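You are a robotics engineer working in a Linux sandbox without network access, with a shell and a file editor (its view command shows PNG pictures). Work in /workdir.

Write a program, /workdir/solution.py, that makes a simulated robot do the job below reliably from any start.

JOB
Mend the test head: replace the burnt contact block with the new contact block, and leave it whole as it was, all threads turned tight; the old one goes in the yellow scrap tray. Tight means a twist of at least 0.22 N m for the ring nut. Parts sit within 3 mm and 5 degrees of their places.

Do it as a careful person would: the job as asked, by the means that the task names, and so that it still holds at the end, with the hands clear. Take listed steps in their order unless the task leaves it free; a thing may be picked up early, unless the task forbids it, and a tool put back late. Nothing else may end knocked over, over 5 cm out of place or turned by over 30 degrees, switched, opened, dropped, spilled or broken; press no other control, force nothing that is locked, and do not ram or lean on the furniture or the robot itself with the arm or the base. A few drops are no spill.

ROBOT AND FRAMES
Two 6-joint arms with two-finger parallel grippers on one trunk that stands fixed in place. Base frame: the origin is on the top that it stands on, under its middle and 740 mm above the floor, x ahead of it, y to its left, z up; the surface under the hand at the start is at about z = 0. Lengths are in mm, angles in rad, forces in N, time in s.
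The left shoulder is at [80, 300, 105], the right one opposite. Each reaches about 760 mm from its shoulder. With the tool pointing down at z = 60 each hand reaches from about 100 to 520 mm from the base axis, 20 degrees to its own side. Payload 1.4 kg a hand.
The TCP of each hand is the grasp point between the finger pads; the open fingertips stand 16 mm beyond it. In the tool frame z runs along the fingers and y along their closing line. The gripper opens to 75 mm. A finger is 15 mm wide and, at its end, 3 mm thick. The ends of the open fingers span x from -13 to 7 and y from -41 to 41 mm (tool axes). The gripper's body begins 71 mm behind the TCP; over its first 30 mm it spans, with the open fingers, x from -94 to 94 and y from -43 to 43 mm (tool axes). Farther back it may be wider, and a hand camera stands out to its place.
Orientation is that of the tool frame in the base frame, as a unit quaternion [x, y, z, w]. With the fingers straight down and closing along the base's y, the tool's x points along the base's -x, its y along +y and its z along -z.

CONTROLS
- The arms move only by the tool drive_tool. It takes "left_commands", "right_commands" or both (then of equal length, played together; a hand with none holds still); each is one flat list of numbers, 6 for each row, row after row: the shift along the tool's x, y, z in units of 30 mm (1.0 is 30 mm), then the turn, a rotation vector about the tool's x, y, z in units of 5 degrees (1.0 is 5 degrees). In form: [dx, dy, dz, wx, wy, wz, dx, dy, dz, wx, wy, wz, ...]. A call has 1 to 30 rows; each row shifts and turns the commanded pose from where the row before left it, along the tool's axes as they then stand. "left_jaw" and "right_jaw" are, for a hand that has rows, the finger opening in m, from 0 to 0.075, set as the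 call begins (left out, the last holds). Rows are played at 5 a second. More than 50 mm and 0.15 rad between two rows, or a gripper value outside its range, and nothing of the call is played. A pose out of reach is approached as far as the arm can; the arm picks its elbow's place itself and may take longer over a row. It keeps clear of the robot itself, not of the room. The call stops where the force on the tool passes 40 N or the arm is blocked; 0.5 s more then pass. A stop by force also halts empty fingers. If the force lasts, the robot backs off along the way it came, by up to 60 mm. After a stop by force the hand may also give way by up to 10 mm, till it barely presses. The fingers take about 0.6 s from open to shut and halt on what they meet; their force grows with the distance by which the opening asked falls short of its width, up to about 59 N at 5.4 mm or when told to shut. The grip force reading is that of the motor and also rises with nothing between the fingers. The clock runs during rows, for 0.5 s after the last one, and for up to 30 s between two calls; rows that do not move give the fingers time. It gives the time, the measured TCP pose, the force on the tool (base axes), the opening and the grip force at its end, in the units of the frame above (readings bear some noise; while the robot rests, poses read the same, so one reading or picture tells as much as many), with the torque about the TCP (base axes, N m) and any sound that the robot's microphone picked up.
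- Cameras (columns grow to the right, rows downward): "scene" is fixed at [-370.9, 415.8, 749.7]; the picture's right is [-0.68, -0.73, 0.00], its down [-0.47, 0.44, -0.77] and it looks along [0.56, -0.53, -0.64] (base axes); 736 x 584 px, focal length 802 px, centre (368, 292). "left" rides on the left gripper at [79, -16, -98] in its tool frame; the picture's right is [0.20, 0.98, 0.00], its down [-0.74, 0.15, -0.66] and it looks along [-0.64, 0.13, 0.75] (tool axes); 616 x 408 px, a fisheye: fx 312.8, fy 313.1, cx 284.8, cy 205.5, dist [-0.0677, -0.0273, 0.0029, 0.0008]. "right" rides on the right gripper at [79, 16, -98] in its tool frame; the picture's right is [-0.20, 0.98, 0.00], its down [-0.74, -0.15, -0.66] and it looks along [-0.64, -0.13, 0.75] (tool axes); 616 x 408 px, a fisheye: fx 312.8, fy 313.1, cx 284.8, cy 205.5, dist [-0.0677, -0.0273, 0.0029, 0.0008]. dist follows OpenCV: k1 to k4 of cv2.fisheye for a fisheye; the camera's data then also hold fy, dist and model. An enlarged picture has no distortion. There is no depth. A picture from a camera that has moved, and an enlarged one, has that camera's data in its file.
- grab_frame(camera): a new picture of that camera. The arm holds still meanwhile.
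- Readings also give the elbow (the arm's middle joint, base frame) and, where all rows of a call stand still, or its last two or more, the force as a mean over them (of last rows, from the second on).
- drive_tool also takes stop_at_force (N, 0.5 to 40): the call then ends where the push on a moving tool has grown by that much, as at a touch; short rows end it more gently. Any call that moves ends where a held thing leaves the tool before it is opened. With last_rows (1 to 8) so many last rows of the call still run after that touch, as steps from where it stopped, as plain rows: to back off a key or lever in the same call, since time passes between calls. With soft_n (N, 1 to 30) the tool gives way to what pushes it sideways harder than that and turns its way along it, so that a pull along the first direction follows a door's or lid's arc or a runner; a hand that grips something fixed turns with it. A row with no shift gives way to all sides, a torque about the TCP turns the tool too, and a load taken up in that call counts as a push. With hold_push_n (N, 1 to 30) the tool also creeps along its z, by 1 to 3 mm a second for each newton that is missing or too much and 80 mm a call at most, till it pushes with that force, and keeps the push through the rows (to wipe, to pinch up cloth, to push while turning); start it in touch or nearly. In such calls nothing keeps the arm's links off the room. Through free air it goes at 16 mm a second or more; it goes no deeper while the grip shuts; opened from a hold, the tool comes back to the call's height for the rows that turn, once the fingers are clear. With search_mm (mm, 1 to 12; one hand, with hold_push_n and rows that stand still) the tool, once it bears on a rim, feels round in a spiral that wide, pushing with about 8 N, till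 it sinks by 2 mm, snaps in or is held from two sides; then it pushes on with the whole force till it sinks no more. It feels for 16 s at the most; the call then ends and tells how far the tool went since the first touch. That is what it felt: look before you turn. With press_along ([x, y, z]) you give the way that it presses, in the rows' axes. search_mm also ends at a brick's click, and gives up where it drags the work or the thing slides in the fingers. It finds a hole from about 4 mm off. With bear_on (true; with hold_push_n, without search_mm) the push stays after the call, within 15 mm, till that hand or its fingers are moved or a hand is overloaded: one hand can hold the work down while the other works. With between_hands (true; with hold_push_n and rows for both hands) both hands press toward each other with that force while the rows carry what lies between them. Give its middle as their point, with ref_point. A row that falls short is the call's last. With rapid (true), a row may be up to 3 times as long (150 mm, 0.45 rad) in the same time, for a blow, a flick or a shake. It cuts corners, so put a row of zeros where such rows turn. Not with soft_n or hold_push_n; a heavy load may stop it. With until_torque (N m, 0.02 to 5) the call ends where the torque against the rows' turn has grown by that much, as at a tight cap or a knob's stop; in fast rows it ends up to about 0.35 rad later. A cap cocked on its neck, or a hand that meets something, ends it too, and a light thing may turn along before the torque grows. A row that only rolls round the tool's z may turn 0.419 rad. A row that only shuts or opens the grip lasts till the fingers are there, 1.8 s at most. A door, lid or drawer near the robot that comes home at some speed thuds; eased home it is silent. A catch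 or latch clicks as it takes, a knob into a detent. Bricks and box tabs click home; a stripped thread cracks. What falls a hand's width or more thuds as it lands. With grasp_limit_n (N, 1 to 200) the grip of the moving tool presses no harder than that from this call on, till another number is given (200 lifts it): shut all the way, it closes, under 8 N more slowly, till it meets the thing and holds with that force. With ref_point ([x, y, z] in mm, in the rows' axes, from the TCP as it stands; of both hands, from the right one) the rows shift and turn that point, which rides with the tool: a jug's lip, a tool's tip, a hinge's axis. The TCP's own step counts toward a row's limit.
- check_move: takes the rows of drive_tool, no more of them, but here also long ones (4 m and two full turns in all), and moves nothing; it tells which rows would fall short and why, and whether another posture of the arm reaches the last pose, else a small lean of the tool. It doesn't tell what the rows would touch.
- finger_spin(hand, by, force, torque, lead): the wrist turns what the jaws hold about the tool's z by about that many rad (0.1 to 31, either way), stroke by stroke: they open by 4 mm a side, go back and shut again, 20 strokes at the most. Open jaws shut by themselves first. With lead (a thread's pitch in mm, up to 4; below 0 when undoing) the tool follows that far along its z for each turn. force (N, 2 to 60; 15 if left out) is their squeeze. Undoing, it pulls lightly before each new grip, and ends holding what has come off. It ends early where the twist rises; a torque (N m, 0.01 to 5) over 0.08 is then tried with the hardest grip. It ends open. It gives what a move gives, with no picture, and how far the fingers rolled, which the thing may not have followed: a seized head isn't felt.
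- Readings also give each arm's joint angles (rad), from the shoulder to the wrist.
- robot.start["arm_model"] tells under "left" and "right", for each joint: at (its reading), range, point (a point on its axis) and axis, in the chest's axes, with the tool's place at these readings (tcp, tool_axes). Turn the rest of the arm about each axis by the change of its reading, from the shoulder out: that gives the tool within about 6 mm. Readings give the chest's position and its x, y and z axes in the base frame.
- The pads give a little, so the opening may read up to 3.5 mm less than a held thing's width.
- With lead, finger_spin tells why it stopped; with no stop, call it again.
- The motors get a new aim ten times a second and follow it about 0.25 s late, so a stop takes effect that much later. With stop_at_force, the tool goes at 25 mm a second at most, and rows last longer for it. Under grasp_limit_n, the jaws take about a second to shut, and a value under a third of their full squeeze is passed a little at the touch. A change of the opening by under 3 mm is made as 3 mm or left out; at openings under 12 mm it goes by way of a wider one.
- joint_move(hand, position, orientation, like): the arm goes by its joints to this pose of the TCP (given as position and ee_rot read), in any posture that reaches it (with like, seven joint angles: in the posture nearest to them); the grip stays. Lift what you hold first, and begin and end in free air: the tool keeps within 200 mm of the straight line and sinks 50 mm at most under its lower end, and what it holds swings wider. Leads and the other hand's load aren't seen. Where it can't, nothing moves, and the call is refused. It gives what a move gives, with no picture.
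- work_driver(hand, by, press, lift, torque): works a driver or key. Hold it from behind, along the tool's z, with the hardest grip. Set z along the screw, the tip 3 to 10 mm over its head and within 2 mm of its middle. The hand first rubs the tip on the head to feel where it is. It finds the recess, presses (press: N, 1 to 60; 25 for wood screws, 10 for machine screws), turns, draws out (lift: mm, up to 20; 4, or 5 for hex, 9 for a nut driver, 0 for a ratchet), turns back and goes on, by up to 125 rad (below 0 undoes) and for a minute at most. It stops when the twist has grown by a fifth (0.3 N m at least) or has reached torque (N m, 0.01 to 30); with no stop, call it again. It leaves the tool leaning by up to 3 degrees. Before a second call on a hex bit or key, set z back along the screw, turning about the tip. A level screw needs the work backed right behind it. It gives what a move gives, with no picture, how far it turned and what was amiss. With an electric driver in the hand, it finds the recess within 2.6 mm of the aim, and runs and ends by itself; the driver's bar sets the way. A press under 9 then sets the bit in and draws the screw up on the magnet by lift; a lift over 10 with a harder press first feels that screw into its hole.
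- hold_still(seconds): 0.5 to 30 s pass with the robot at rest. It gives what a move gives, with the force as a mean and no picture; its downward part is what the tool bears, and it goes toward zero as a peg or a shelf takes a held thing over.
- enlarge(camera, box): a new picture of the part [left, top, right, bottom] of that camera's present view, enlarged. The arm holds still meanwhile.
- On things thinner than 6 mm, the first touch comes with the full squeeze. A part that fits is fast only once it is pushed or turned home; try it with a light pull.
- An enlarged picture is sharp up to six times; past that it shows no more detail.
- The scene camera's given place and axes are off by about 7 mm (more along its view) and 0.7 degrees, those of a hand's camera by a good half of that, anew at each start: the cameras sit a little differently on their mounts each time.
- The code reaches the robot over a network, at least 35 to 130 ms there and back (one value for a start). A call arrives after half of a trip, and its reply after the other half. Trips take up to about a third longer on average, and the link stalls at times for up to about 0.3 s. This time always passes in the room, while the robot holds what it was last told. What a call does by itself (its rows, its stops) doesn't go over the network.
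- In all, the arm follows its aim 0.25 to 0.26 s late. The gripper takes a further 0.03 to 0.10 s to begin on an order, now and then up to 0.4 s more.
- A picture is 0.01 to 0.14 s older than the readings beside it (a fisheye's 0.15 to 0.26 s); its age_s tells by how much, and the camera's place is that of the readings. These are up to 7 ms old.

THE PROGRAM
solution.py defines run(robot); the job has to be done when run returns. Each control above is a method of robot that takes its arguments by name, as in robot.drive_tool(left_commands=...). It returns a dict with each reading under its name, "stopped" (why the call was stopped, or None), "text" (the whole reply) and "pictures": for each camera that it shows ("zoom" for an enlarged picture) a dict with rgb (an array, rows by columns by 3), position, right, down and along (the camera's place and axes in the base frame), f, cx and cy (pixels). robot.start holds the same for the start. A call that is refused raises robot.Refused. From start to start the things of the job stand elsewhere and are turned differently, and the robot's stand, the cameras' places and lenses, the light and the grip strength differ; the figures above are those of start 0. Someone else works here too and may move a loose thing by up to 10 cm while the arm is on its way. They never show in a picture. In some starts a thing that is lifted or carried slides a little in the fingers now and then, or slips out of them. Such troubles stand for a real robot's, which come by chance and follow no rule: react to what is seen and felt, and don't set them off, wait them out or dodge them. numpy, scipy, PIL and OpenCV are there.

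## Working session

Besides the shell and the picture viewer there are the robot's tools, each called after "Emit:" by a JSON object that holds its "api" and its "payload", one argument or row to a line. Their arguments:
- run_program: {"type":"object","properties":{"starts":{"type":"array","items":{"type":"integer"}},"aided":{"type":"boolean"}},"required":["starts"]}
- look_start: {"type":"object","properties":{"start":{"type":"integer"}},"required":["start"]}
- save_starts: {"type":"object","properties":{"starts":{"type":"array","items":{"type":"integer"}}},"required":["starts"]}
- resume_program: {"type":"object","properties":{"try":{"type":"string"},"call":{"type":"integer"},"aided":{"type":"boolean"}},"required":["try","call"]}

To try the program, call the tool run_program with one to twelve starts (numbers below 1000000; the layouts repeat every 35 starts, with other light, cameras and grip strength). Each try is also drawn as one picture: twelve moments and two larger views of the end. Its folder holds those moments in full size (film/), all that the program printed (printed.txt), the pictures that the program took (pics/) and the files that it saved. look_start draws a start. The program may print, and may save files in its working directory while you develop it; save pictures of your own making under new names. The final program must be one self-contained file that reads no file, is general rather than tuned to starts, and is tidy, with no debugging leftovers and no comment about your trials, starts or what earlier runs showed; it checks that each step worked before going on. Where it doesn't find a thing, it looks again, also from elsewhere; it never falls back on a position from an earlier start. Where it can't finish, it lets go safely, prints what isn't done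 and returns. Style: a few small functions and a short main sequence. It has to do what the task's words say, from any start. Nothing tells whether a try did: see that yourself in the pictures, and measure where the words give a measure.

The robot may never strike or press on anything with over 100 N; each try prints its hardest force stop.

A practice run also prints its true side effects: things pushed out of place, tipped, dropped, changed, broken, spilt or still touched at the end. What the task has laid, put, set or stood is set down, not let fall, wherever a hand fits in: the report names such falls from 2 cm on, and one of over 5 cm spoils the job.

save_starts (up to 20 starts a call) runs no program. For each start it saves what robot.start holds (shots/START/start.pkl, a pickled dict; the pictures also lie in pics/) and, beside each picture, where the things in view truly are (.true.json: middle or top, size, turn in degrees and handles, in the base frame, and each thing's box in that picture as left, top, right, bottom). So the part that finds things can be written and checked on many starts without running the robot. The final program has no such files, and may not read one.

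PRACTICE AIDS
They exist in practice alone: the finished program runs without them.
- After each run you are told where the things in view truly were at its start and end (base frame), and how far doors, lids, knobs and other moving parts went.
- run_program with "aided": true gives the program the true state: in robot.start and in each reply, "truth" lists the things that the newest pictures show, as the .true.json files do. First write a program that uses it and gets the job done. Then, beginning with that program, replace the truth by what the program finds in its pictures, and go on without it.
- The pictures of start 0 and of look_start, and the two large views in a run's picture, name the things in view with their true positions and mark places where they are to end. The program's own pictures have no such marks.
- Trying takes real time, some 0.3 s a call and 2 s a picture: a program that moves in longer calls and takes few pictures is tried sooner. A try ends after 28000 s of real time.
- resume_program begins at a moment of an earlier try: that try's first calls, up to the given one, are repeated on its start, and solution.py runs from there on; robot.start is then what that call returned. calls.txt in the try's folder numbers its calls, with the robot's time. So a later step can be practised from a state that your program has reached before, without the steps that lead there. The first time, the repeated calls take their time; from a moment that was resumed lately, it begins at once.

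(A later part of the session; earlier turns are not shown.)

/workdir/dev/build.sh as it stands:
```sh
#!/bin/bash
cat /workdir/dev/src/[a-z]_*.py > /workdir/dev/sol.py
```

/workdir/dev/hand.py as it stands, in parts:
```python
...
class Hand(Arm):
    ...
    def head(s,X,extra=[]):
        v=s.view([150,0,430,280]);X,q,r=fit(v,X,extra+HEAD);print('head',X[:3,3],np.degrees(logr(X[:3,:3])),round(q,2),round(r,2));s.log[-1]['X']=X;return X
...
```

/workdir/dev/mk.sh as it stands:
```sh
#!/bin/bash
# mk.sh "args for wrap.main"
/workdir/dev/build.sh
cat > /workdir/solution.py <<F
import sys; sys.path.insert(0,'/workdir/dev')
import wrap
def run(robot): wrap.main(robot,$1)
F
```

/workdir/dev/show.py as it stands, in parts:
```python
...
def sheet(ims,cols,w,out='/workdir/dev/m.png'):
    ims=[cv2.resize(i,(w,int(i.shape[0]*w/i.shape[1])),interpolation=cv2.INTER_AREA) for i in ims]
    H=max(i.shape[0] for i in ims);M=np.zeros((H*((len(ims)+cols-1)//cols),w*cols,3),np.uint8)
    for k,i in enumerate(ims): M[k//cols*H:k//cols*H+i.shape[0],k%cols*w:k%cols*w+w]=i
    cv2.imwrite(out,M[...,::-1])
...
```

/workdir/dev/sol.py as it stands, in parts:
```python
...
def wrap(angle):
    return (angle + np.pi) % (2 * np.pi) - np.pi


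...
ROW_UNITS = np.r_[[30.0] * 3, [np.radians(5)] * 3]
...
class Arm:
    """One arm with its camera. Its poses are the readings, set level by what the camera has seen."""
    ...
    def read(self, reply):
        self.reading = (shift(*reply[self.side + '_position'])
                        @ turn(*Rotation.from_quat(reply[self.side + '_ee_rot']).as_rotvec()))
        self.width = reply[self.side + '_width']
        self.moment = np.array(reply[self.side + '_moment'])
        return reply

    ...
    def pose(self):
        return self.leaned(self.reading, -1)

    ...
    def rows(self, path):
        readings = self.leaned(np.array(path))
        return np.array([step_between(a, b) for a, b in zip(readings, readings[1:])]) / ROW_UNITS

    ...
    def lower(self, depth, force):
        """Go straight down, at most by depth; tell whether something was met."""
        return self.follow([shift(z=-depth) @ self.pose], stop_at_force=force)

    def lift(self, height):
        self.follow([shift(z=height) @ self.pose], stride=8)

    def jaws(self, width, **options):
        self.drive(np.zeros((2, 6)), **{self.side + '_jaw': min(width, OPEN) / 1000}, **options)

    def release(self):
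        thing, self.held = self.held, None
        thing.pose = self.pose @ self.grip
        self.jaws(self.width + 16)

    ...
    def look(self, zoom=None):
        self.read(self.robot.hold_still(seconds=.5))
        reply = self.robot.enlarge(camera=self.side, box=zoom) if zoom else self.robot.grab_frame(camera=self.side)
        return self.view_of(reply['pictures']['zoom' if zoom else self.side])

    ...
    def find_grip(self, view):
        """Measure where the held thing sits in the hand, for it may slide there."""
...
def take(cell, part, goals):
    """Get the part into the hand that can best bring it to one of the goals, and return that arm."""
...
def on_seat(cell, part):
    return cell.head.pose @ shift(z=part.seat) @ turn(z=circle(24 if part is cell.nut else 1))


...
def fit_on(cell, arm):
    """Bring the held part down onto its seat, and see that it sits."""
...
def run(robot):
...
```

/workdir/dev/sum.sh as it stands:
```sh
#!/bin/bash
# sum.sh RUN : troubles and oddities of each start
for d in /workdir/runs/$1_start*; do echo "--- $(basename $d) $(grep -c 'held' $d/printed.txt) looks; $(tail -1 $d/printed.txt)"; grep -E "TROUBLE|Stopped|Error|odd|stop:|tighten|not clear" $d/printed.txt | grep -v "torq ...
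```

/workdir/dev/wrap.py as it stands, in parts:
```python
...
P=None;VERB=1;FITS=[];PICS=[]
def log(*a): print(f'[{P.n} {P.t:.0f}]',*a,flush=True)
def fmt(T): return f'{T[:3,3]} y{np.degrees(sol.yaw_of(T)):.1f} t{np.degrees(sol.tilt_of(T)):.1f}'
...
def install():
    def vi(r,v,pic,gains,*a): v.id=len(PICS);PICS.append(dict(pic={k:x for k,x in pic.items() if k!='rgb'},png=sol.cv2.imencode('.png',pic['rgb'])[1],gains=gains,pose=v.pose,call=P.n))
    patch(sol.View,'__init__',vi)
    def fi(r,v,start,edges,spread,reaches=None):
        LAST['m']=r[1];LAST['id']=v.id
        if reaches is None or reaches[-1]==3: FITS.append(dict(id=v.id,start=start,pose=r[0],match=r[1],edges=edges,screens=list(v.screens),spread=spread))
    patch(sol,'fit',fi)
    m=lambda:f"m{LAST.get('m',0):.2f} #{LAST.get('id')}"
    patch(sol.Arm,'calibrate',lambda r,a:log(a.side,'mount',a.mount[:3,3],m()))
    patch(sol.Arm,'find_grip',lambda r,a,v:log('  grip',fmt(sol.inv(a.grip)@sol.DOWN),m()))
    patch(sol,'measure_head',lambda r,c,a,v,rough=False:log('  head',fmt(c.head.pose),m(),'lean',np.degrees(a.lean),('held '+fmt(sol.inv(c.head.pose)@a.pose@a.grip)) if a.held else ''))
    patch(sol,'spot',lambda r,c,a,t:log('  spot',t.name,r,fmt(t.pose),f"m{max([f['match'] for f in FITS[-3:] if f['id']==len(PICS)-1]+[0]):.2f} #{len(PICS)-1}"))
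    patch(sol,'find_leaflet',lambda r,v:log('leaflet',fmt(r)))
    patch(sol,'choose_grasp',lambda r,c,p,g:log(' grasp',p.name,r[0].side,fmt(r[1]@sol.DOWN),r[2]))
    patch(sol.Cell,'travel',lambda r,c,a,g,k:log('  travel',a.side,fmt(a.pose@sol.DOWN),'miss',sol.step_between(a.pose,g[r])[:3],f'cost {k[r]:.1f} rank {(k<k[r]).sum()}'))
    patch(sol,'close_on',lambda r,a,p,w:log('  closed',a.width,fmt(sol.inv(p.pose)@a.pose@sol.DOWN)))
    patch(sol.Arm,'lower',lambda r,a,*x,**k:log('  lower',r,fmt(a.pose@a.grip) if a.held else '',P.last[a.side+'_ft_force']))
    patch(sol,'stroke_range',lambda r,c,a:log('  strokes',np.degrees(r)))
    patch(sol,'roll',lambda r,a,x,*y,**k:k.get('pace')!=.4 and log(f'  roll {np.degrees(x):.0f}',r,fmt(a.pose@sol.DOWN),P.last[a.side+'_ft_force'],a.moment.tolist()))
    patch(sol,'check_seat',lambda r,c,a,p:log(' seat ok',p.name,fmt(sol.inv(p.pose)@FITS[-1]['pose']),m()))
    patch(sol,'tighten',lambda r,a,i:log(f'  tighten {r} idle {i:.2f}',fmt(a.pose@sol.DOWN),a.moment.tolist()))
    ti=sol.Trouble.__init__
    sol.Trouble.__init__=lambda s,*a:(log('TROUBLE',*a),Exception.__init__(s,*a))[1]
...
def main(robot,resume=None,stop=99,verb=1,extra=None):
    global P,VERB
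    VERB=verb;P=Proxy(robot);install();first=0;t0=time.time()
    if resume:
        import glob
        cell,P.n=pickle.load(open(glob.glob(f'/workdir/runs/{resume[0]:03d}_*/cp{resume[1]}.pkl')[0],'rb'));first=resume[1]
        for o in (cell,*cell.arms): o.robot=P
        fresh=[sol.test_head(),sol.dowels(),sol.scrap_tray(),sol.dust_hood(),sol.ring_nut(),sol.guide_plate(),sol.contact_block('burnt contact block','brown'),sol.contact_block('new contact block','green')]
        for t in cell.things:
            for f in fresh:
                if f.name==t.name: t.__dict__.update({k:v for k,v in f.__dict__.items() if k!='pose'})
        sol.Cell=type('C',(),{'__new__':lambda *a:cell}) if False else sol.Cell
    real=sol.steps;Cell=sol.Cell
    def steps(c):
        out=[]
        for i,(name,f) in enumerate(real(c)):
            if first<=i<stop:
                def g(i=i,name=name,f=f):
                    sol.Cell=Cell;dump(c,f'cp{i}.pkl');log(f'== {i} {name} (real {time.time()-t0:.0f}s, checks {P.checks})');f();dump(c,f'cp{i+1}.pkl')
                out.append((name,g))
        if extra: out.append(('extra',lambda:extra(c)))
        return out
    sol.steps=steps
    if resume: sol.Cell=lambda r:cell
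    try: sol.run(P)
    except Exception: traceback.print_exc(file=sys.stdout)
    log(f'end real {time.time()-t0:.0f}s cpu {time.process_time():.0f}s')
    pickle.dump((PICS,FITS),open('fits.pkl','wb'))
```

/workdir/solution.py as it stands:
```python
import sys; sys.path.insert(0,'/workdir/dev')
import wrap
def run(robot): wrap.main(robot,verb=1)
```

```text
[302 409]  seat ok ring nut [ 0.4  0.1 -0.3] y-0.0 t0.4 m0.83 #38
[302 409] == 8 put on the dust hood (real 651s, checks 42)
[304 412]   travel left [260.7 137.4 100.5] y-38.5 t0.2 miss [1.  2.  2.9] cost 0.3 rank 0
[308 413]  grasp dust hood left [ 0.  0. 62.] y-120.0 t0.0 21
[311 417]   travel left [263.3 139.9  98.1] y-89.8 t0.3 miss [-0.3 -0.9  1.4] cost 0.0 rank 0
[313 418]   spot dust hood True [259.7 138.7   0.4] y29.8 t0.7 m0.90 #40
[318 425]   closed 20.7 [-0.4 -0.3 61.3] y-120.0 t0.2
[321 429]   travel left [167.6  -6.9 153.8] y-118.3 t1.1 miss [1.2 1.3 6. ] cost 0.8 rank 0
[323 430]   grip [-0.1 -0.6 61.5] y-120.0 t0.4 m0.89 #41
[323 430]   head [169.6  -6.    2.5] y1.5 t0.0 m0.86 #41 lean [-0.7 -2. ] held [-1.3 -1.4 89.7] y0.1 t1.1
[326 433]   grip [-0.4 -0.4 61.2] y-120.0 t0.2 m0.89 #42
[326 433]   head [171.1  -5.2   2.7] y1.8 t0.0 m0.89 #42 lean [-0.9 -2.3] held [ 0.5 -1.6 77.6] y-0.2 t0.5
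[329 437]   grip [-0.3 -0.4 61.2] y-120.0 t0.2 m0.89 #43
[329 437]   head [170.8  -5.1   2.7] y1.8 t0.0 m0.88 #43 lean [-0.9 -2.4] held [-0.8 -0.1 59.7] y-0.1 t0.5
[330 439]   lower True [169.3  -4.9  36.8] y1.6 t0.5 [0.2, -0.9, 0.1]
[334 443]   head [170.8  -4.9   2.8] y1.8 t0.0 m0.92 #44 lean [-0.8 -2.2] 
[334 443]  seat ok dust hood [-0.7  0.9 -0.2] y0.0 t0.5 m0.83 #44
The test head is mended.
[338 454] end real 711s cpu 11s

start 25: the program ran to its end; ended at 477 s after 339 calls; force stops 0; side effects: none; picture: runs/023_start25/film.png
truly, at the start (base frame, mm): new contact block middle [333.0, 67.0, 10.0], turned 63.0 degrees; dust hood middle [175.0, 100.0, 66.0], turned -90.0 degrees; yellow scrap tray top [161.0, -155.0, 4.0], turned -69.0 degrees; nest plate middle [455.0, -340.0, 9.0], turned -95.0 degrees; leaflet middle [511.0, 55.0, 133.0], turned -83.0 degrees; antistatic pad middle [155.0, 320.0, 4.0], turned -90.0 degrees; yellow scrap tray middle [161.0, -155.0, 11.0], turned -69.0 degrees
truly, at the end (base frame, mm): dust hood middle [174.0, 101.0, 66.0], turned -90.0 degrees; ring nut middle [175.0, 100.0, 53.0], turned -119.0 degrees; burnt contact block middle [162.0, -150.0, 14.0], turned 170.0 degrees; yellow scrap tray top [161.0, -155.0, 4.0], turned -69.0 degrees; antistatic pad middle [155.0, 320.0, 4.0], turned -90.0 degrees; nest plate middle [455.0, -340.0, 9.0], turned -95.0 degrees; yellow scrap tray middle [161.0, -155.0, 11.0], turned -69.0 degrees; leaflet middle [511.0, 55.0, 133.0], turned -83.0 degrees
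.03, 0.05]
[269 370]   closed 56.8 [  19.2 -317.2   73.2] y89.6 t0.9
[270 375]   roll -241 False [168.7  90.6  67.4] y178.6 t1.5 [-1.3, -3.4, 3.3] [0.17, 0.15, 0.1]
[275 382]   closed 57.1 [  19.2 -317.8   73.4] y89.4 t0.3
[276 387]   roll -241 False [169.4  90.4  69.7] y178.2 t1.1 [-1.6, -2.6, 5.0] [0.47, 0.09, 0.02]
[280 394]   closed 57.2 [  18.9 -317.2   71.4] y89.3 t0.9
[281 399]   roll -241 False [169.1  90.4  65.9] y178.4 t1.5 [-1.6, -1.6, 5.5] [0.16, 0.1, 0.06]
[287 407]   closed 56.6 [  19.  -318.3   74.2] y89.0 t0.6
[288 412]    stop: stopped in row 20 (left hand): the torque grew by the amount asked; the commanded pose is now the measured one
[288 412]   roll -240 True [170.2  89.   69. ] y-153.8 t2.1 [0.9, 0.5, -1.0] [0.12, 0.19, -0.22]
[293 418]   closed 56.8 [  21.5 -318.2   72.9] y-7.6 t1.1
[297 423]   tighten True idle 0.05 [173.   95.2  69. ] y-43.1 t0.1 [0.13, 0.04, 0.46]
[301 427]   head [173.3  94.9  -0.5] y-3.4 t0.0 m0.95 #36 lean [ 0.3 -1.8] 
[301 427]  seat ok ring nut [ 0.5 -0.2 -0.4] y-0.0 t0.2 m0.81 #36
[301 427] == 8 put on the dust hood (real 647s, checks 38)
[303 430]   travel left [261.6 258.2  99. ] y-11.8 t0.8 miss [3.4 1.1 4.5] cost 1.2 rank 0
[307 431]  grasp dust hood left [ 0.  0. 62.] y-105.0 t0.0 21
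[310 436]   travel left [261.6 259.8  94. ] y45.2 t0.4 miss [ 1.  -0.2 -0.6] cost 0.0 rank 0
[312 437]   spot dust hood True [258.5 260.2  -2. ] y150.5 t0.7 m0.94 #38
[317 444]   closed 20.7 [-0.3  0.1 61.1] y-104.8 t0.1
[321 453]   travel left [174.   94.5 143.8] y-107.8 t0.7 miss [ 0.2 -1.1 -0.8] cost 0.6 rank 0
[323 454]   grip [-0.2 -1.  61.4] y-104.8 t0.6 m0.90 #39
[323 454]   head [173.5  91.8  -0.5] y-3.3 t0.0 m0.82 #39 lean [-0.2 -1.9] held [ 2.   5.  83.1] y0.3 t1.8
[326 457]   grip [-0.  -1.1 60.8] y-104.8 t0.5 m0.83 #40
[326 457]   head [173.5  91.8  -0.5] y-3.3 t0.0 m0.65 #40 lean [-0.2 -1.9] held [ 0.1 -0.6 78.2] y-0.2 t0.7
[328 458]   grip [ 0.2 -1.1 61.3] y-104.8 t0.6 m0.87 #41
[328 458]   head [174.1  91.7  -0.5] y-3.1 t0.0 m0.76 #41 lean [-0. -2.] held [-0.9 -0.6 77.7] y-0.5 t0.6
[331 462]   grip [-0.3 -0.9 61. ] y-104.8 t0.4 m0.90 #42
[331 462]   head [174.6  92.1  -0.4] y-3.1 t0.0 m0.82 #42 lean [-0.2 -1.8] held [-0.7 -0.8 64.7] y-0.1 t0.4
[332 465]   lower True [172.7  92.8  33.6] y-3.4 t0.2 [0.0, 0.7, -1.3]
[336 469]   head [174.3  91.7  -0.4] y-3.2 t0.0 m0.89 #43 lean [-0.1 -1.7] 
[336 469]  seat ok dust hood [-1.6  1.4 -0.4] y0.0 t0.5 m0.81 #43
The test head is mended.
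[339 477] end real 720s cpu 10s

start 30: the program ran to its end; ended at 516 s after 376 calls; force stops 0; side effects: none; picture: runs/023_start30/film.png
truly, at the start (base frame, mm): new contact block middle [51.0, 135.0, 10.0], turned -173.0 degrees; dust hood middle [175.0, -50.0, 66.0], turned -90.0 degrees; yellow scrap tray top [286.0, -248.0, 4.0], turned -54.0 degrees; yellow scrap tray middle [286.0, -248.0, 11.0], turned -54.0 degrees; antistatic pad middle [155.0, 170.0, 4.0], turned -90.0 degrees; leaflet middle [377.0, 78.0, 133.0], turned -100.0 degrees; nest plate middle [455.0, -490.0, 9.0], turned -95.0 degrees
truly, at the end (base frame, mm): new contact block middle [175.0, -50.0, 54.0], turned -91.0 degrees; guide plate middle [175.0, -50.0, 62.0], turned -90.0 degrees; dust hood middle [175.0, -52.0, 66.0], turned -96.0 degrees; burnt contact block middle [283.0, -249.0, 14.0], turned 126.0 degrees; yellow scrap tray top [286.0, -248.0, 4.0], turned -54.0 degrees; yellow scrap tray middle [286.0, -248.0, 11.0], turned -54.0 degrees; nest plate middle [455.0, -490.0, 9.0], turned -95.0 degrees; antistatic pad middle [155.0, 170.0, 4.0], turned -90.0 degrees; leaflet middle [380.0, 78.0, 133.0], turned -100.0 degrees
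-0.2, 2.9] [-0.09, -0.07, 0.07]
[303 398]   closed 56.6 [208.9 415.   75.3] y156.7 t1.6
[304 403]   roll -241 False [179.7 -57.6  66.8] y-54.0 t0.2 [0.7, 1.1, 3.9] [-0.06, -0.17, 0.02]
[310 412]   closed 57.3 [209.9 415.2  78.4] y156.5 t1.9
[311 417]   roll -241 False [178.8 -56.2  70.4] y-54.5 t0.1 [1.7, -0.6, 4.9] [-0.12, -0.01, 0.03]
[315 424]   closed 56.9 [208.7 415.1  75.2] y157.0 t1.7
[316 429]   roll -241 False [179.6 -57.6  67.1] y-54.6 t0.1 [0.8, 0.3, 3.9] [0.02, -0.18, 0.02]
[322 437]   closed 56.6 [209.5 414.7  77.8] y156.4 t1.9
[323 442]   roll -241 False [179.5 -57.1  69.5] y-54.2 t0.3 [0.6, 0.9, 4.2] [-0.07, -0.28, 0.02]
[328 451]   closed 57.3 [209.5 415.5  76.3] y156.6 t1.9
[329 452]    stop: stopped in row 6 (right hand): the torque grew by the amount asked; the commanded pose is now the measured one
[329 452]   roll -241 True [181.5 -54.2  72.2] y141.3 t1.2 [2.3, 1.7, 2.3] [-0.29, 0.25, -0.24]
[333 457]   closed 57.3 [211.6 414.1  75.2] y59.1 t2.1
[335 460]   tighten True idle 0.02 [181.7 -54.6  70.4] y87.6 t0.5 [-0.02, 0.0, 0.45]
[339 464]   head [180.7 -56.3   2.9] y1.2 t0.0 m0.92 #40 lean [0.  1.1] 
[339 464]  seat ok ring nut [-0.   0.3 -0.3] y-0.0 t0.2 m0.78 #40
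[339 464] == 8 put on the dust hood (real 707s, checks 59)
[341 469]   travel right [ 292.6 -418.7   97.5] y-26.5 t0.6 miss [-4.5  1.7 -0.5] cost 0.4 rank 0
[345 470]  grasp dust hood right [ 0.  0. 62.] y150.0 t0.0 21
[348 477]   travel right [ 314.5 -345.7   94.4] y59.2 t1.3 miss [1.7 3.2 0.1] cost 0.0 rank 0
[350 478]   spot dust hood True [ 312.2 -348.8   -1. ] y-90.0 t1.2 m0.94 #42
[356 486]   closed 20.7 [ 0.5 -0.4 61.2] y149.9 t0.3
[359 491]   travel right [180.7 -57.9 150.5] y150.7 t0.6 miss [-0.2 -1.3  2.3] cost 0.9 rank 0
[361 492]   grip [ 1.5 -0.2 61.4] y149.9 t0.1 m0.99 #43
[361 492]   head [180.9 -54.3   1. ] y1.5 t0.0 m0.83 #43 lean [-0.7  1.5] held [-1.8 -3.1 88. ] y-0.8 t0.3
[364 496]   grip [ 1.5  0.  61.1] y149.9 t0.3 m0.90 #44
[364 496]   head [181.4 -55.2   1.5] y1.4 t0.0 m0.77 #44 lean [-0.2  1.3] held [ 1.6  0.7 74.9] y0.5 t0.7
[367 500]   grip [ 1.6  0.2 61.3] y149.9 t0.1 m0.92 #45
[367 500]   head [180.4 -55.7   2. ] y1.5 t0.0 m0.75 #45 lean [-0.2  0.9] held [-0.   0.2 61.6] y0.1 t0.5
[368 502]   lower True [179.7 -57.2  35.8] y1.6 t0.6 [-0.4, -0.6, 0.1]
[372 506]   head [180.4 -56.1   2.4] y1.4 t0.0 m0.77 #46 lean [-0.2  1. ] 
[372 506]  seat ok dust hood [-0.5 -2.1 -0.4] y-0.0 t0.4 m0.90 #46
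The test head is mended.
[376 516] end real 775s cpu 12s
```

```bash
cd /workdir/dev; python3 - <<'E'
s=open('wrap.py').read()
s=s.replace("def log(*a): print(f'[{P.n} {P.t:.0f}]',*a,flush=True)","def log(*a): print(f'[{P.n} {P.t:.0f}]',*a,flush=True,file=open('log.txt','a'))")
s=s.replace("    try: sol.run(P)","    sol.print=lambda *a:(log(*a),a[0].startswith('Trying') or print(a[0][:100]))\n    try: sol.run(P)")
s=s.replace("log('  closed',a.width,fmt(sol.inv(p.pose)@a.pose@sol.DOWN))","log('  closed',a.width,fmt(sol.inv(CELL[0].head.pose if p.name=='ring nut' and p in CELL[0].stack else p.pose)@a.pose@sol.DOWN))")
s=s.replace("LAST={}","LAST={};CELL=[]").replace("        out=[]\n","        out=[];CELL.append(c)\n")
open('wrap.py','w').write(s)
E
for d in ../runs/02[23]_start*; do cp $d/printed.txt $d/log.txt; done; sed -i 's/printed.txt/log.txt/g' sum.sh; for s in 0 21 34 27 8 13 25 30; do echo "-- $s"; grep -E "TROUBLE|odd|stop:" ../runs/023_start$s/log.txt | grep -v "torque grew" | sed 's/   odd drive_tool//; s/approached as far as the arm can//' | cut -c1-130 | head -5; done; echo; sed -n '/== 6/,$p' ../runs/023_start4/log.txt | grep -v "grip \[" | cut -c1-140 | head -60
```

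```text
-- 0
-- 21
[61 70]  {'right hand out of reach, ': "row 1 (row 1: the arm would meet the robot's body; short by 8.0 mm and 0.0 rad)"}
[62 71]  {'right hand out of reach, ': "row 1 (row 1: the arm would meet the robot's body; short by 8.0 mm and 0.0 rad)"}
[63 72]  {'right hand out of reach, ': "row 1 (row 1: the arm would meet the robot's body; short by 8.0 mm and 0.0 rad)"}
[179 230] TROUBLE the new contact block lies otherwise than it seemed
[214 277] TROUBLE the new contact block does not sit as it should
-- 34
[63 86]  {'left hand out of reach, ': "row 1 (row 1: the arm would meet the robot's body; short by 9.0 mm and 0.0 rad)"}
[64 87]  {'left hand out of reach, ': "row 1 (row 1: the arm would meet the robot's body; short by 8.0 mm and 0.0 rad)"}
[65 88]  {'left hand out of reach, ': "row 1 (row 1: the arm would meet the robot's body; short by 7.0 mm and 0.0 rad)"}
-- 27
[212 277] TROUBLE the new contact block does not go on
-- 8
[260 345]  {'right hand out of reach, ': "row 1 (row 1: the arm would meet the robot's body; short by 5.0 mm and 0.017 rad)"}
[261 346]  {'right hand out of reach, ': "row 1 (row 1: the arm would meet the robot's body; short by 4.0 mm and 0.017 rad)"}
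[262 347]  {'right hand out of reach, ': "row 1 (row 1: the arm would meet the robot's body; short by 4.0 mm and 0.017 rad)"}
[264 351]  {'right hand out of reach, ': "row 10 (row 10: the arm would meet the robot's body; short by 0.0 mm and 0.087 rad)"}
[267 355]  {'right hand out of reach, ': "row 1 (row 1: the arm would meet the robot's body; short by 5.0 mm and 0.017 rad)"}
-- 13
[226 295] TROUBLE the ring nut lies otherwise than it seemed
-- 25
-- 30
[185 243] TROUBLE no way was found

[200 275] == 6 put on the guide plate (real 440s, checks 28)
[202 278]   travel left [198.3  58.7 100.4] y-60.2 t0.9 miss [1.2 0.9 5.6] cost 0.4 rank 0
[206 279]  grasp guide plate left [ 0.  0. 18.] y-105.0 t0.0 48
[209 285]   travel left [199.1  60.8  54.5] y13.5 t1.0 miss [ 0.   0.2 -0.6] cost 0.0 rank 0
[211 286]   spot guide plate True [200.2  60.1   3.5] y120.2 t1.2 m0.88 #28
[218 295]   closed 46.4 [ 0.3 -0.1 16.7] y-105.1 t0.3
[221 302]   travel left [174.8 194.5 101.4] y-104.7 t1.4 miss [ 2.3 -3.6  0.9] cost 2.0 rank 0
[223 303]   head [171.4 196.5  -0.9] y-0.4 t0.0 m0.78 #29 lean [-2.8 -0.4] held [ 4.4 -0.6 85.3] y0.4 t1.7
[226 306]   head [172.  197.5  -0.7] y0.1 t0.0 m0.88 #30 lean [-3.1 -0.4] held [-1.2  0.6 71.9] y-0.9 t0.6
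[229 310]   head [171.6 197.6  -0.6] y0.1 t0.0 m0.87 #31 lean [-3.2 -0.5] held [-0.  -0.6 59.8] y-0.1 t0.4
[230 312]   lower True [171.2 197.5  55.7] y-0.1 t0.6 [0.3, -0.4, -0.5]
[234 316]   head [172.  197.8  -0.3] y0.1 t0.0 m0.89 #32 lean [-3.1 -0.4] 
[234 316]  seat ok guide plate [-0.4  0.3 -0.3] y-0.0 t0.1 m0.71 #32
[234 316] == 7 put on the ring nut (real 499s, checks 33)
[237 324]   travel left [120.  559.   94.1] y76.5 t0.7 miss [-2.4  0.6 -0.6] cost 0.4 rank 0
[241 325]  grasp ring nut left [ 0.  0. 30.] y120.0 t0.0 58
[244 330]   travel left [120.5 561.5  66.8] y1.2 t2.1 miss [ 0.6 -1.4 -1. ] cost 0.0 rank 0
[246 331]   spot ring nut True [120.9 560.1   1.7] y-119.6 t2.5 m0.75 #34
[253 339]   closed 56.4 [ 1.1 -0.9 28.5] y120.3 t0.7
[256 343]    stop: stopped in row 10 (left hand): the held thing left the tool; the commanded pose is now the measured one
[256 343] TROUBLE the ring nut has left the fingers
Trying again: the ring nut has left the fingers.
[259 348]   travel left [213.8 484.5  97.2] y49.5 t0.5 miss [-1.2 -0.1  2.5] cost 0.3 rank 0
[266 355]   travel left [ 76.6 540.3 101.1] y85.8 t0.7 miss [1.5 1.  6.4] cost 0.3 rank 0
[270 356]  grasp ring nut left [ 0.  0. 30.] y-75.0 t0.0 58
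[273 361]   travel left [103.6 543.   64.2] y141.1 t2.7 miss [-1.2  0.8 -2.8] cost 0.0 rank 0
[275 362]   spot ring nut True [101.8 542.8   4.3] y-143.8 t1.5 m0.56 #38
[282 370]   closed 56.8 [ 0.2  1.6 28.3] y-75.3 t0.6
[285 377]    stop: stopped in row 23 (left hand): the held thing left the tool; the commanded pose is now the measured one
[285 377] TROUBLE the ring nut has left the fingers
Trying again: the ring nut has left the fingers.
[288 381]   travel left [251.4 320.1  94.4] y65.5 t0.3 miss [ 0.8 -0.  -0.3] cost 1.5 rank 0
[292 382]  grasp ring nut left [ 0.  0. 30.] y15.0 t0.0 58
[295 386]   travel left [267.7 339.3  69.7] y80.9 t1.0 miss [-1.2 -0.4  3.7] cost 0.0 rank 0
[297 387]   spot ring nut True [268.3 340.8   0.6] y66.0 t0.3 m0.56 #40
[303 394]   closed 57.2 [-1.9  0.7 27.8] y15.1 t0.4
[307 405]   travel left [175.4 198.  113.1] y-104.4 t1.0 miss [ 0.6 -2.2  1.6] cost 2.1 rank 0
[309 406]   head [171.9 197.5  -0.9] y-0.3 t0.0 m0.86 #41 lean [-3.  -0.3] held [ 3.9 -0.1 87.1] y-119.3 t9.7
[312 410]   head [171.1 199.4  -1.1] y0.3 t0.0 m0.90 #42 lean [-3. -0.] held [ 1.3 -1.3 71.1] y-121.3 t1.9
[315 414] TROUBLE the ring nut is not where it should be in the hand
Trying again: the ring nut is not where it should be in the hand.
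[318 424]   travel left [114.3 559.   63.5] y164.7 t8.4 miss [ 2.7 -2.4 -6.9] cost 3.4 rank 0
[322 428]   lower True [118.9 559.7  13.7] y150.8 t0.2 [0.1, -0.9, 0.4]
[322 428] TROUBLE something is in the way of the ring nut
Trying again: something is in the way of the ring nut.
[325 440]   travel left [244.4 331.1  70.7] y-74.4 t16.3 miss [ 1.9 -1.   2.2] cost 3.4 rank 0
[329 444]   lower True [239.7 341.7   3.1] y-90.4 t0.0 [-0.5, 0.8, 0.3]
[333 452]   travel left [241.9 343.4  96.7] y72.6 t0.9 miss [2.3 1.6 2.8] cost 1.8 rank 0
[337 453]  grasp ring nut left [ 0.  0. 30.] y165.0 t0.0 58
[340 456]   travel left [247.5 342.6  67.9] y74.7 t0.8 miss [0.2 0.6 2.6] cost 0.0 rank 0
[342 457]   spot ring nut True [246.7 341.3   0.7] y-90.4 t0.4 m0.55 #47
[348 464]   closed 56.8 [ 0.1  0.7 30.6] y165.1 t0.4
[352 475]   travel left [171.5 198.3 114.4] y-104.1 t0.4 miss [ 0.9 -1.3  0.9] cost 2.2 rank 0
[354 476]   head [171.6 197.3  -1.1] y-0.3 t0.0 m0.82 #48 lean [-2.8 -0.4] held [ 0.3  1.  86. ] y91.1 t9.4
[357 480]   head [171.  199.5  -1.1] y0.3 t0.0 m0.89 #49 lean [-3.  -0.1] held [ 0.6 -2.4 72.5] y88.9 t1.2
[360 484]   head [171.  198.7  -1.7] y0.4 t0.0 m0.89 #50 lean [-3.2 -0.2] held [ 0.9 -0.7 67.4] y89.5 t4.1
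[363 488] TROUBLE the ring nut is not where it should be in the hand
Trying again: the ring nut is not where it should be in the hand.
[365 490]   travel left [240.2 335.7  60.8] y-74.7 t14.3 miss [  1.9   0.9 -10.7] cost 3.5 rank 0
[369 494]   lower True [239.5 340.6   8.1] y120.0 t0.4 [-0.8, 0.2, -0.2]
```

```bash
cd /workdir/dev; python3 show.py 023_start4 3 520 34 38 40 41 42 43
```

```text
(no output)
```

View /workdir/dev/m.png

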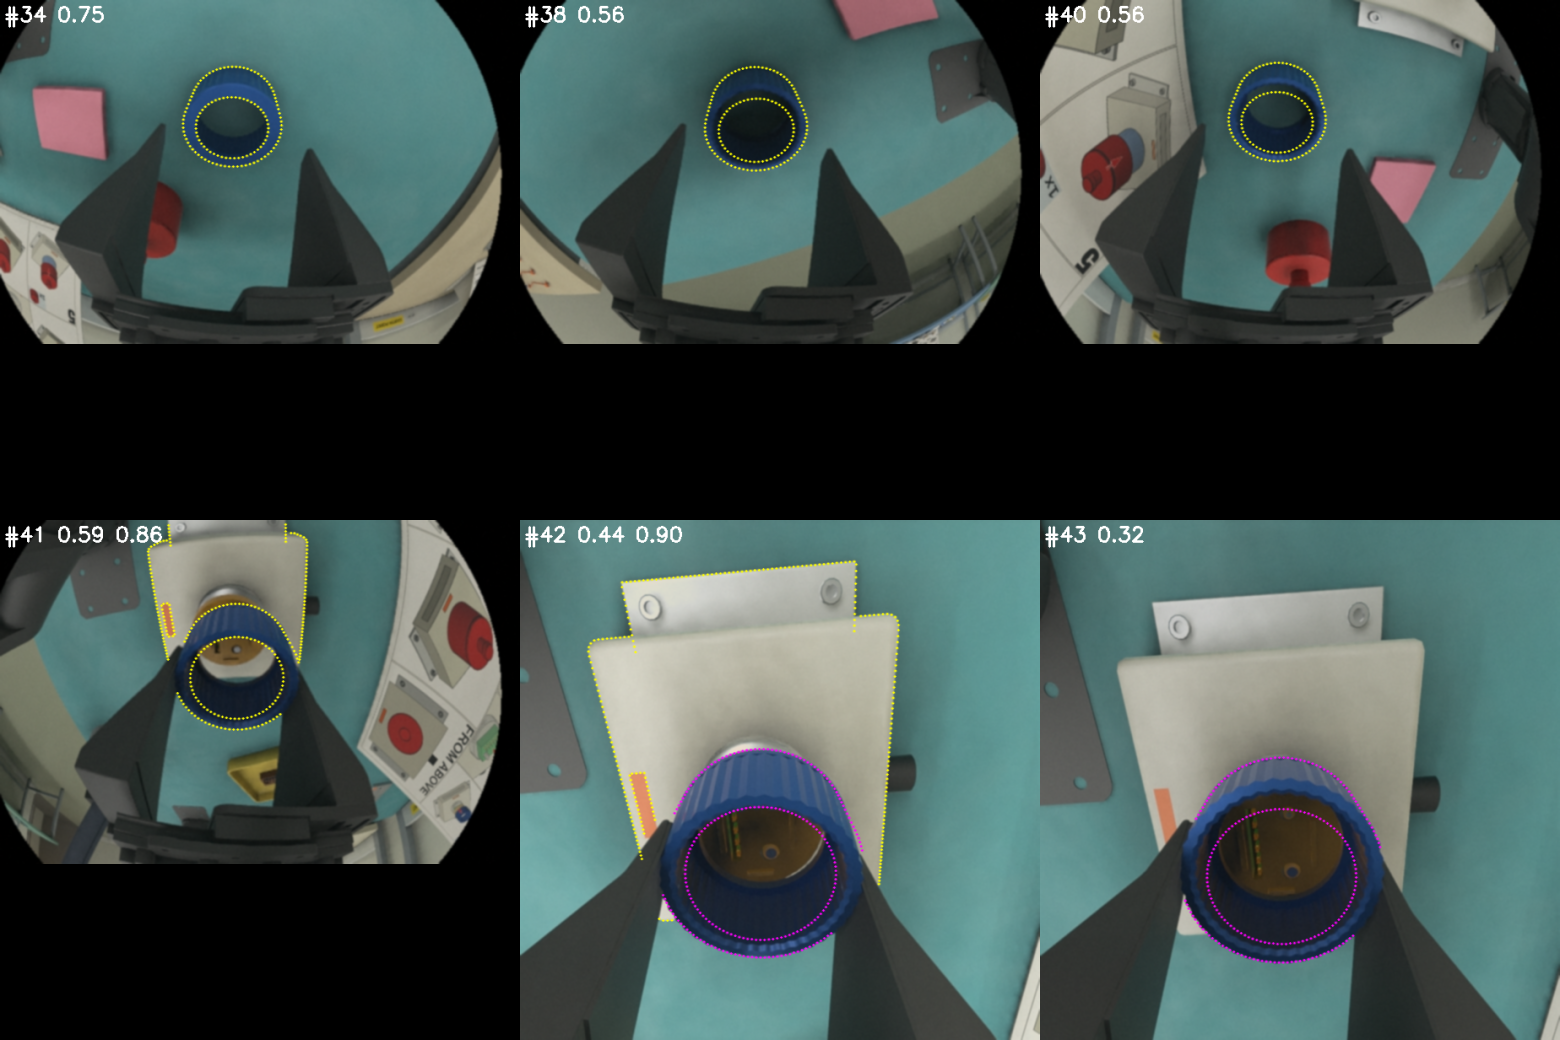

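```bash
cd /workdir/dev; cat > x1.py <<'E'
from sol import *
import wrap,sol,pickle
def extra(cell):
    arm=sol.take(cell,cell.nut,on_seat(cell,cell.nut))
    real=Arm.drive;ims=[]
    def drive(s,rows,**k):
        for i in range(0,len(rows),2):
            try: real(s,rows[i:i+2],**k)
            finally:
                r=s.robot.grab_frame(camera='left');ims.append(r['pictures']['left']['rgb'][60:330,150:420]);print(i,s.pose[:3,3].round(),s.width,wrap.P.last['left_grasp_force'],wrap.P.last['stopped'])
                import show;show.sheet(ims[-12:],6,260,'/workdir/dev/m.png')
        raise SystemExit
    Arm.drive=drive
    try: sol.fit_on(cell,arm)
    except Trouble: print(wrap.P.last['text'][-500:]);raise SystemExit
E
./mk.sh "resume=('023_start4',7),stop=7,extra=__import__('x1').extra"; sed -i "s|glob.glob(f'/workdir/runs/{resume\[0\]:03d}_\*/cp{resume\[1\]}.pkl')\[0\]|f'/workdir/runs/{resume[0]}/cp{resume[1]}.pkl'|" wrap.py; grep -n "cp{resume" wrap.py; sed -n 253,258p ../runs/023_start4/calls.txt
```

```text
64:        cell,P.n=pickle.load(open(f'/workdir/runs/{resume[0]}/cp{resume[1]}.pkl','rb'));first=resume[1]
253 339.1 s drive_tool
254 340.6 s drive_tool
255 340.7 s check_move
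256 343.3 s drive_tool
257 344.5 s drive_tool
258 344.6 s check_move
```

Emit:
{"api": "resume_program", "payload": {
  "try": "runs/023_start4",
  "call": 234
}}

```text
start 4: the program ran to its end; ended at 354 s after 44 calls; force stops 0; side effects: th ring is still touched; picture: runs/024_start4/film.png
truly, at the start (base frame, mm): new contact block middle [58.0, 115.0, 10.0], turned -30.0 degrees; dust hood middle [175.0, 200.0, 66.0], turned -90.0 degrees; yellow scrap tray top [218.0, -66.0, 4.0], turned -69.0 degrees; nest plate middle [455.0, -240.0, 9.0], turned -95.0 degrees; leaflet middle [430.0, 196.0, 133.0], turned -87.0 degrees; antistatic pad middle [155.0, 420.0, 4.0], turned -90.0 degrees; yellow scrap tray middle [218.0, -66.0, 11.0], turned -69.0 degrees
truly, at the end (base frame, mm): new contact block middle [175.0, 200.0, 54.0], turned -90.0 degrees; guide plate middle [175.0, 200.0, 62.0], turned -90.0 degrees; dust hood middle [239.0, 496.0, 32.0], turned 0.0 degrees; ring nut middle [174.0, 198.0, 102.0], turned -49.0 degrees; burnt contact block middle [220.0, -69.0, 14.0], turned -159.0 degrees; antistatic pad middle [155.0, 420.0, 4.0], turned -90.0 degrees; leaflet middle [430.0, 196.0, 133.0], turned -87.0 degrees; yellow scrap tray middle [218.0, -66.0, 11.0], turned -69.0 degrees; nest plate middle [455.0, -240.0, 9.0], turned -95.0 degrees
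0 [120. 555.  98.] 56.4 35.0 None
2 [135. 546. 108.] 56.4 35.7 None
4 [170. 528. 119.] 57.2 0.2 None
6 [199. 503. 119.] 56.4 34.7 None
8 [221. 474. 120.] 56.4 35.0 None
10 [248. 428. 119.] 56.4 35.3 None
12 [257. 379. 109.] 56.4 35.2 None
14 [258. 331.  96.] 56.4 35.4 None
16 [244. 272. 104.] 56.4 35.0 None
18 [212. 228. 111.] 56.4 34.8 None
20 [171. 197. 114.] 56.4 35.4 None
22 [171. 197. 114.] 56.4 35.0 None
```

View /workdir/dev/m.png

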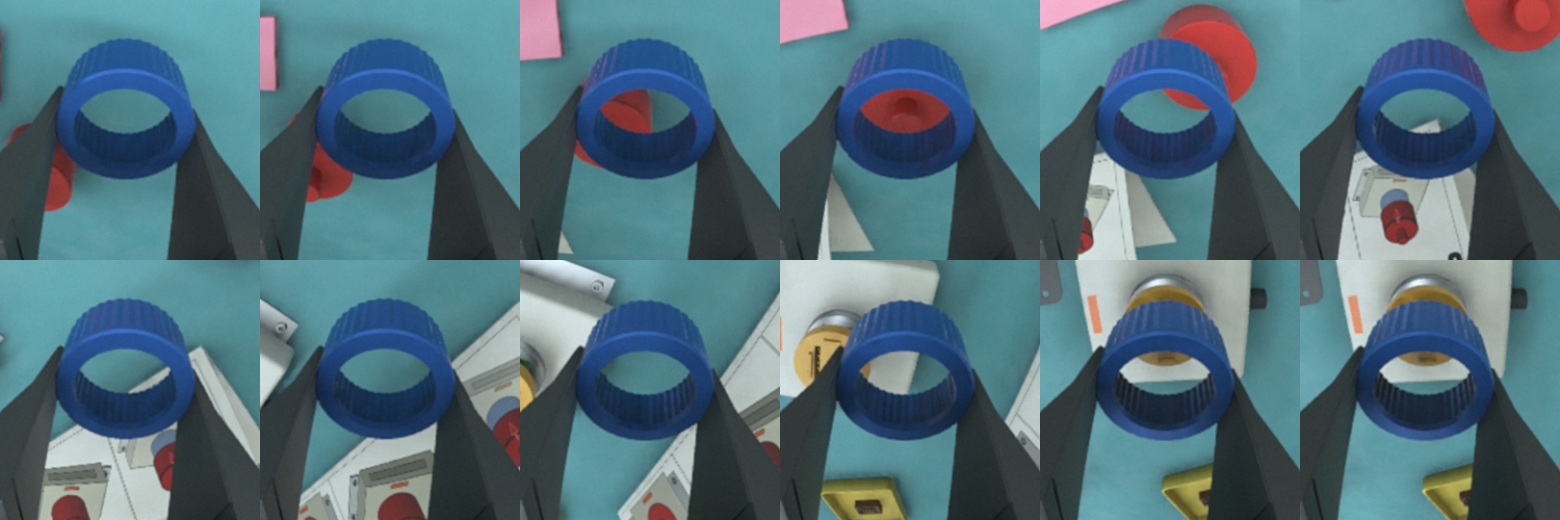

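```bash
cd /workdir/dev; cat > x1.py <<'E'
from sol import *
import wrap,sol,pickle
def extra(cell):
    for limit in (200,40,200,40):
        sol.GRIP_FORCE=limit
        arm=sol.take(cell,cell.nut,None);o=[];t0=wrap.P.t
        try:
            for i in range(40):
                d=(1,1,-1,-1)[i//2%4]*12
                arm.drive(np.array([[d,0,0,0,0,0]]*2)/ROW_UNITS);o.append(f"{wrap.P.last[arm.side+'_grasp_force']:.0f}")
                if i%10==9: arm.find_grip(arm.look());o.append(str(inv(arm.grip)[:3,3].round(1)))
            arm.lower(50,5);arm.release();arm.lift(25)
        except Trouble: o.append('LOST');arm.jaws(75)
        print(limit,t0,*o)
    raise SystemExit
E
./mk.sh "resume=('023_start4',7),stop=7,extra=__import__('x1').extra"
```

```text
(no output)
```

Emit:
{"api": "resume_program", "payload": {
  "try": "runs/023_start4",
  "call": 234
}}

```text
start 4: the program ran to its end; ended at 538 s after 209 calls; force stops 0; side effects: none; picture: runs/025_start4/film.png
truly, at the start (base frame, mm): new contact block middle [58.0, 115.0, 10.0], turned -30.0 degrees; dust hood middle [175.0, 200.0, 66.0], turned -90.0 degrees; yellow scrap tray top [218.0, -66.0, 4.0], turned -69.0 degrees; nest plate middle [455.0, -240.0, 9.0], turned -95.0 degrees; leaflet middle [430.0, 196.0, 133.0], turned -87.0 degrees; antistatic pad middle [155.0, 420.0, 4.0], turned -90.0 degrees; yellow scrap tray middle [218.0, -66.0, 11.0], turned -69.0 degrees
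truly, at the end (base frame, mm): new contact block middle [175.0, 200.0, 54.0], turned -90.0 degrees; guide plate middle [175.0, 200.0, 62.0], turned -90.0 degrees; dust hood middle [239.0, 496.0, 32.0], turned 0.0 degrees; ring nut middle [86.0, 532.0, 16.0], turned 56.0 degrees; burnt contact block middle [220.0, -69.0, 14.0], turned -159.0 degrees; antistatic pad middle [155.0, 420.0, 4.0], turned -90.0 degrees; leaflet middle [430.0, 196.0, 133.0], turned -87.0 degrees; nest plate middle [455.0, -240.0, 9.0], turned -95.0 degrees; yellow scrap tray middle [218.0, -66.0, 11.0], turned -69.0 degrees
200 339.6 52 51 52 52 52 52 52 52 51 52 [ 0.1 -0.5 27.1] 52 52 52 52 52 51 52 52 52 52 [ 0.2 -0.7 28. ] 51 52 52 52 52 51 52 51 52 52 [ 0.5 -0.9 28. ] 52 52 52 52 LOST
40 399.2 36 36 37 36 37 36 36 36 36 36 [ 0.1 -0.7 29.4] 36 36 36 37 36 36 36 37 36 36 [-0.1 -0.9 29.7] 36 36 36 37 37 36 36 36 36 36 [-0.1 -0.8 29.5] 37 36 36 36 36 36 36 36 LOST
200 462.8 51 52 52 52 52 52 52 52 52 52 [-0.6 -1.2 29.3] 52 52 52 52 52 52 51 51 52 52 [-0.3 -1.1 29.5] 52 51 52 51 51 52 52 51 52 52 [-0.5 -1.5 29.6] 52 52 52 52 51 51 52 52 52 52 [-0.6 -1.3 29.4]
Stopped: the ring nut has left the fingers. Not done: extra.
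```

```bash
cd /workdir/dev; python3 - <<'E'
import glob,re,numpy as np
for f in sorted(glob.glob('/workdir/runs/02[23]_start*/log.txt')):
    last=None;o=[]
    for l in open(f):
        m=re.match(r'\[(\d+) \d+\]\s+(closed [\d.]+|grip) \[(.*?)\] y(\S+) t(\S+)',l)
        if not m: continue
        p=np.array(m[3].split(),float)
        if m[2]=='grip' and last is not None and abs(last[:2]).max()<10 and (abs(p[2]-last[2])>2.5 or float(m[5])>3.5 and lt<3.5): o.append(f'{m[1]}:{(p-last).round(1)} t{m[5]}')
        last=p;lt=float(m[5])
    print(f.split('/')[3],*o[:6])
E
```

```text
022_start0
022_start1 96:[ 1.2 -6.3 -2.8] t0.8
022_start12 103:[  0.6 -10.6  -2.1] t12.0
022_start2
023_start0 118:[-0.8 -3.5 -8.1] t0.2
023_start13 86:[ 0.  -1.6 -5. ] t0.5
023_start16 95:[ 0.2 -1.3 -5.6] t0.5
023_start21 105:[ 3.  -0.9 -4. ] t1.0
023_start24 36:[-1.1 -0.6 -2.8] t1.4 97:[ 1.4  0.1 -3.4] t0.8 208:[-0.3 -1.4  2.8] t0.2 220:[ 0.   0.2 -0.3] t5.2
023_start25 99:[-2.5  4.7 -6. ] t1.3
023_start27 95:[-1.7 -3.3 -7. ] t1.1
023_start30 91:[ 0.2 -0.7 -3.2] t0.3 219:[1.3 0.4 0.9] t4.7
023_start33 123:[-2.8 -0.1 -3. ] t1.9
023_start34 104:[-0.4 -1.4 -3.6] t0.4 151:[-0.5 -1.6  0.6] t3.6
023_start4 309:[ 5.6  0.6 -1.2] t9.7 327:[0.1 0.5 4.6] t18.1 354:[-4.9  0.6 -1.7] t9.3 393:[-3.7 -0.9 -0.2] t8.3 437:[-3.  -2.  -0.2] t8.8 487:[-2.3 -2.7 -0.6] t9.1
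023_start8 98:[-1.9 -7.4 -7.6] t2.2 176:[ 1.3 -1.4  2.4] t5.2
```

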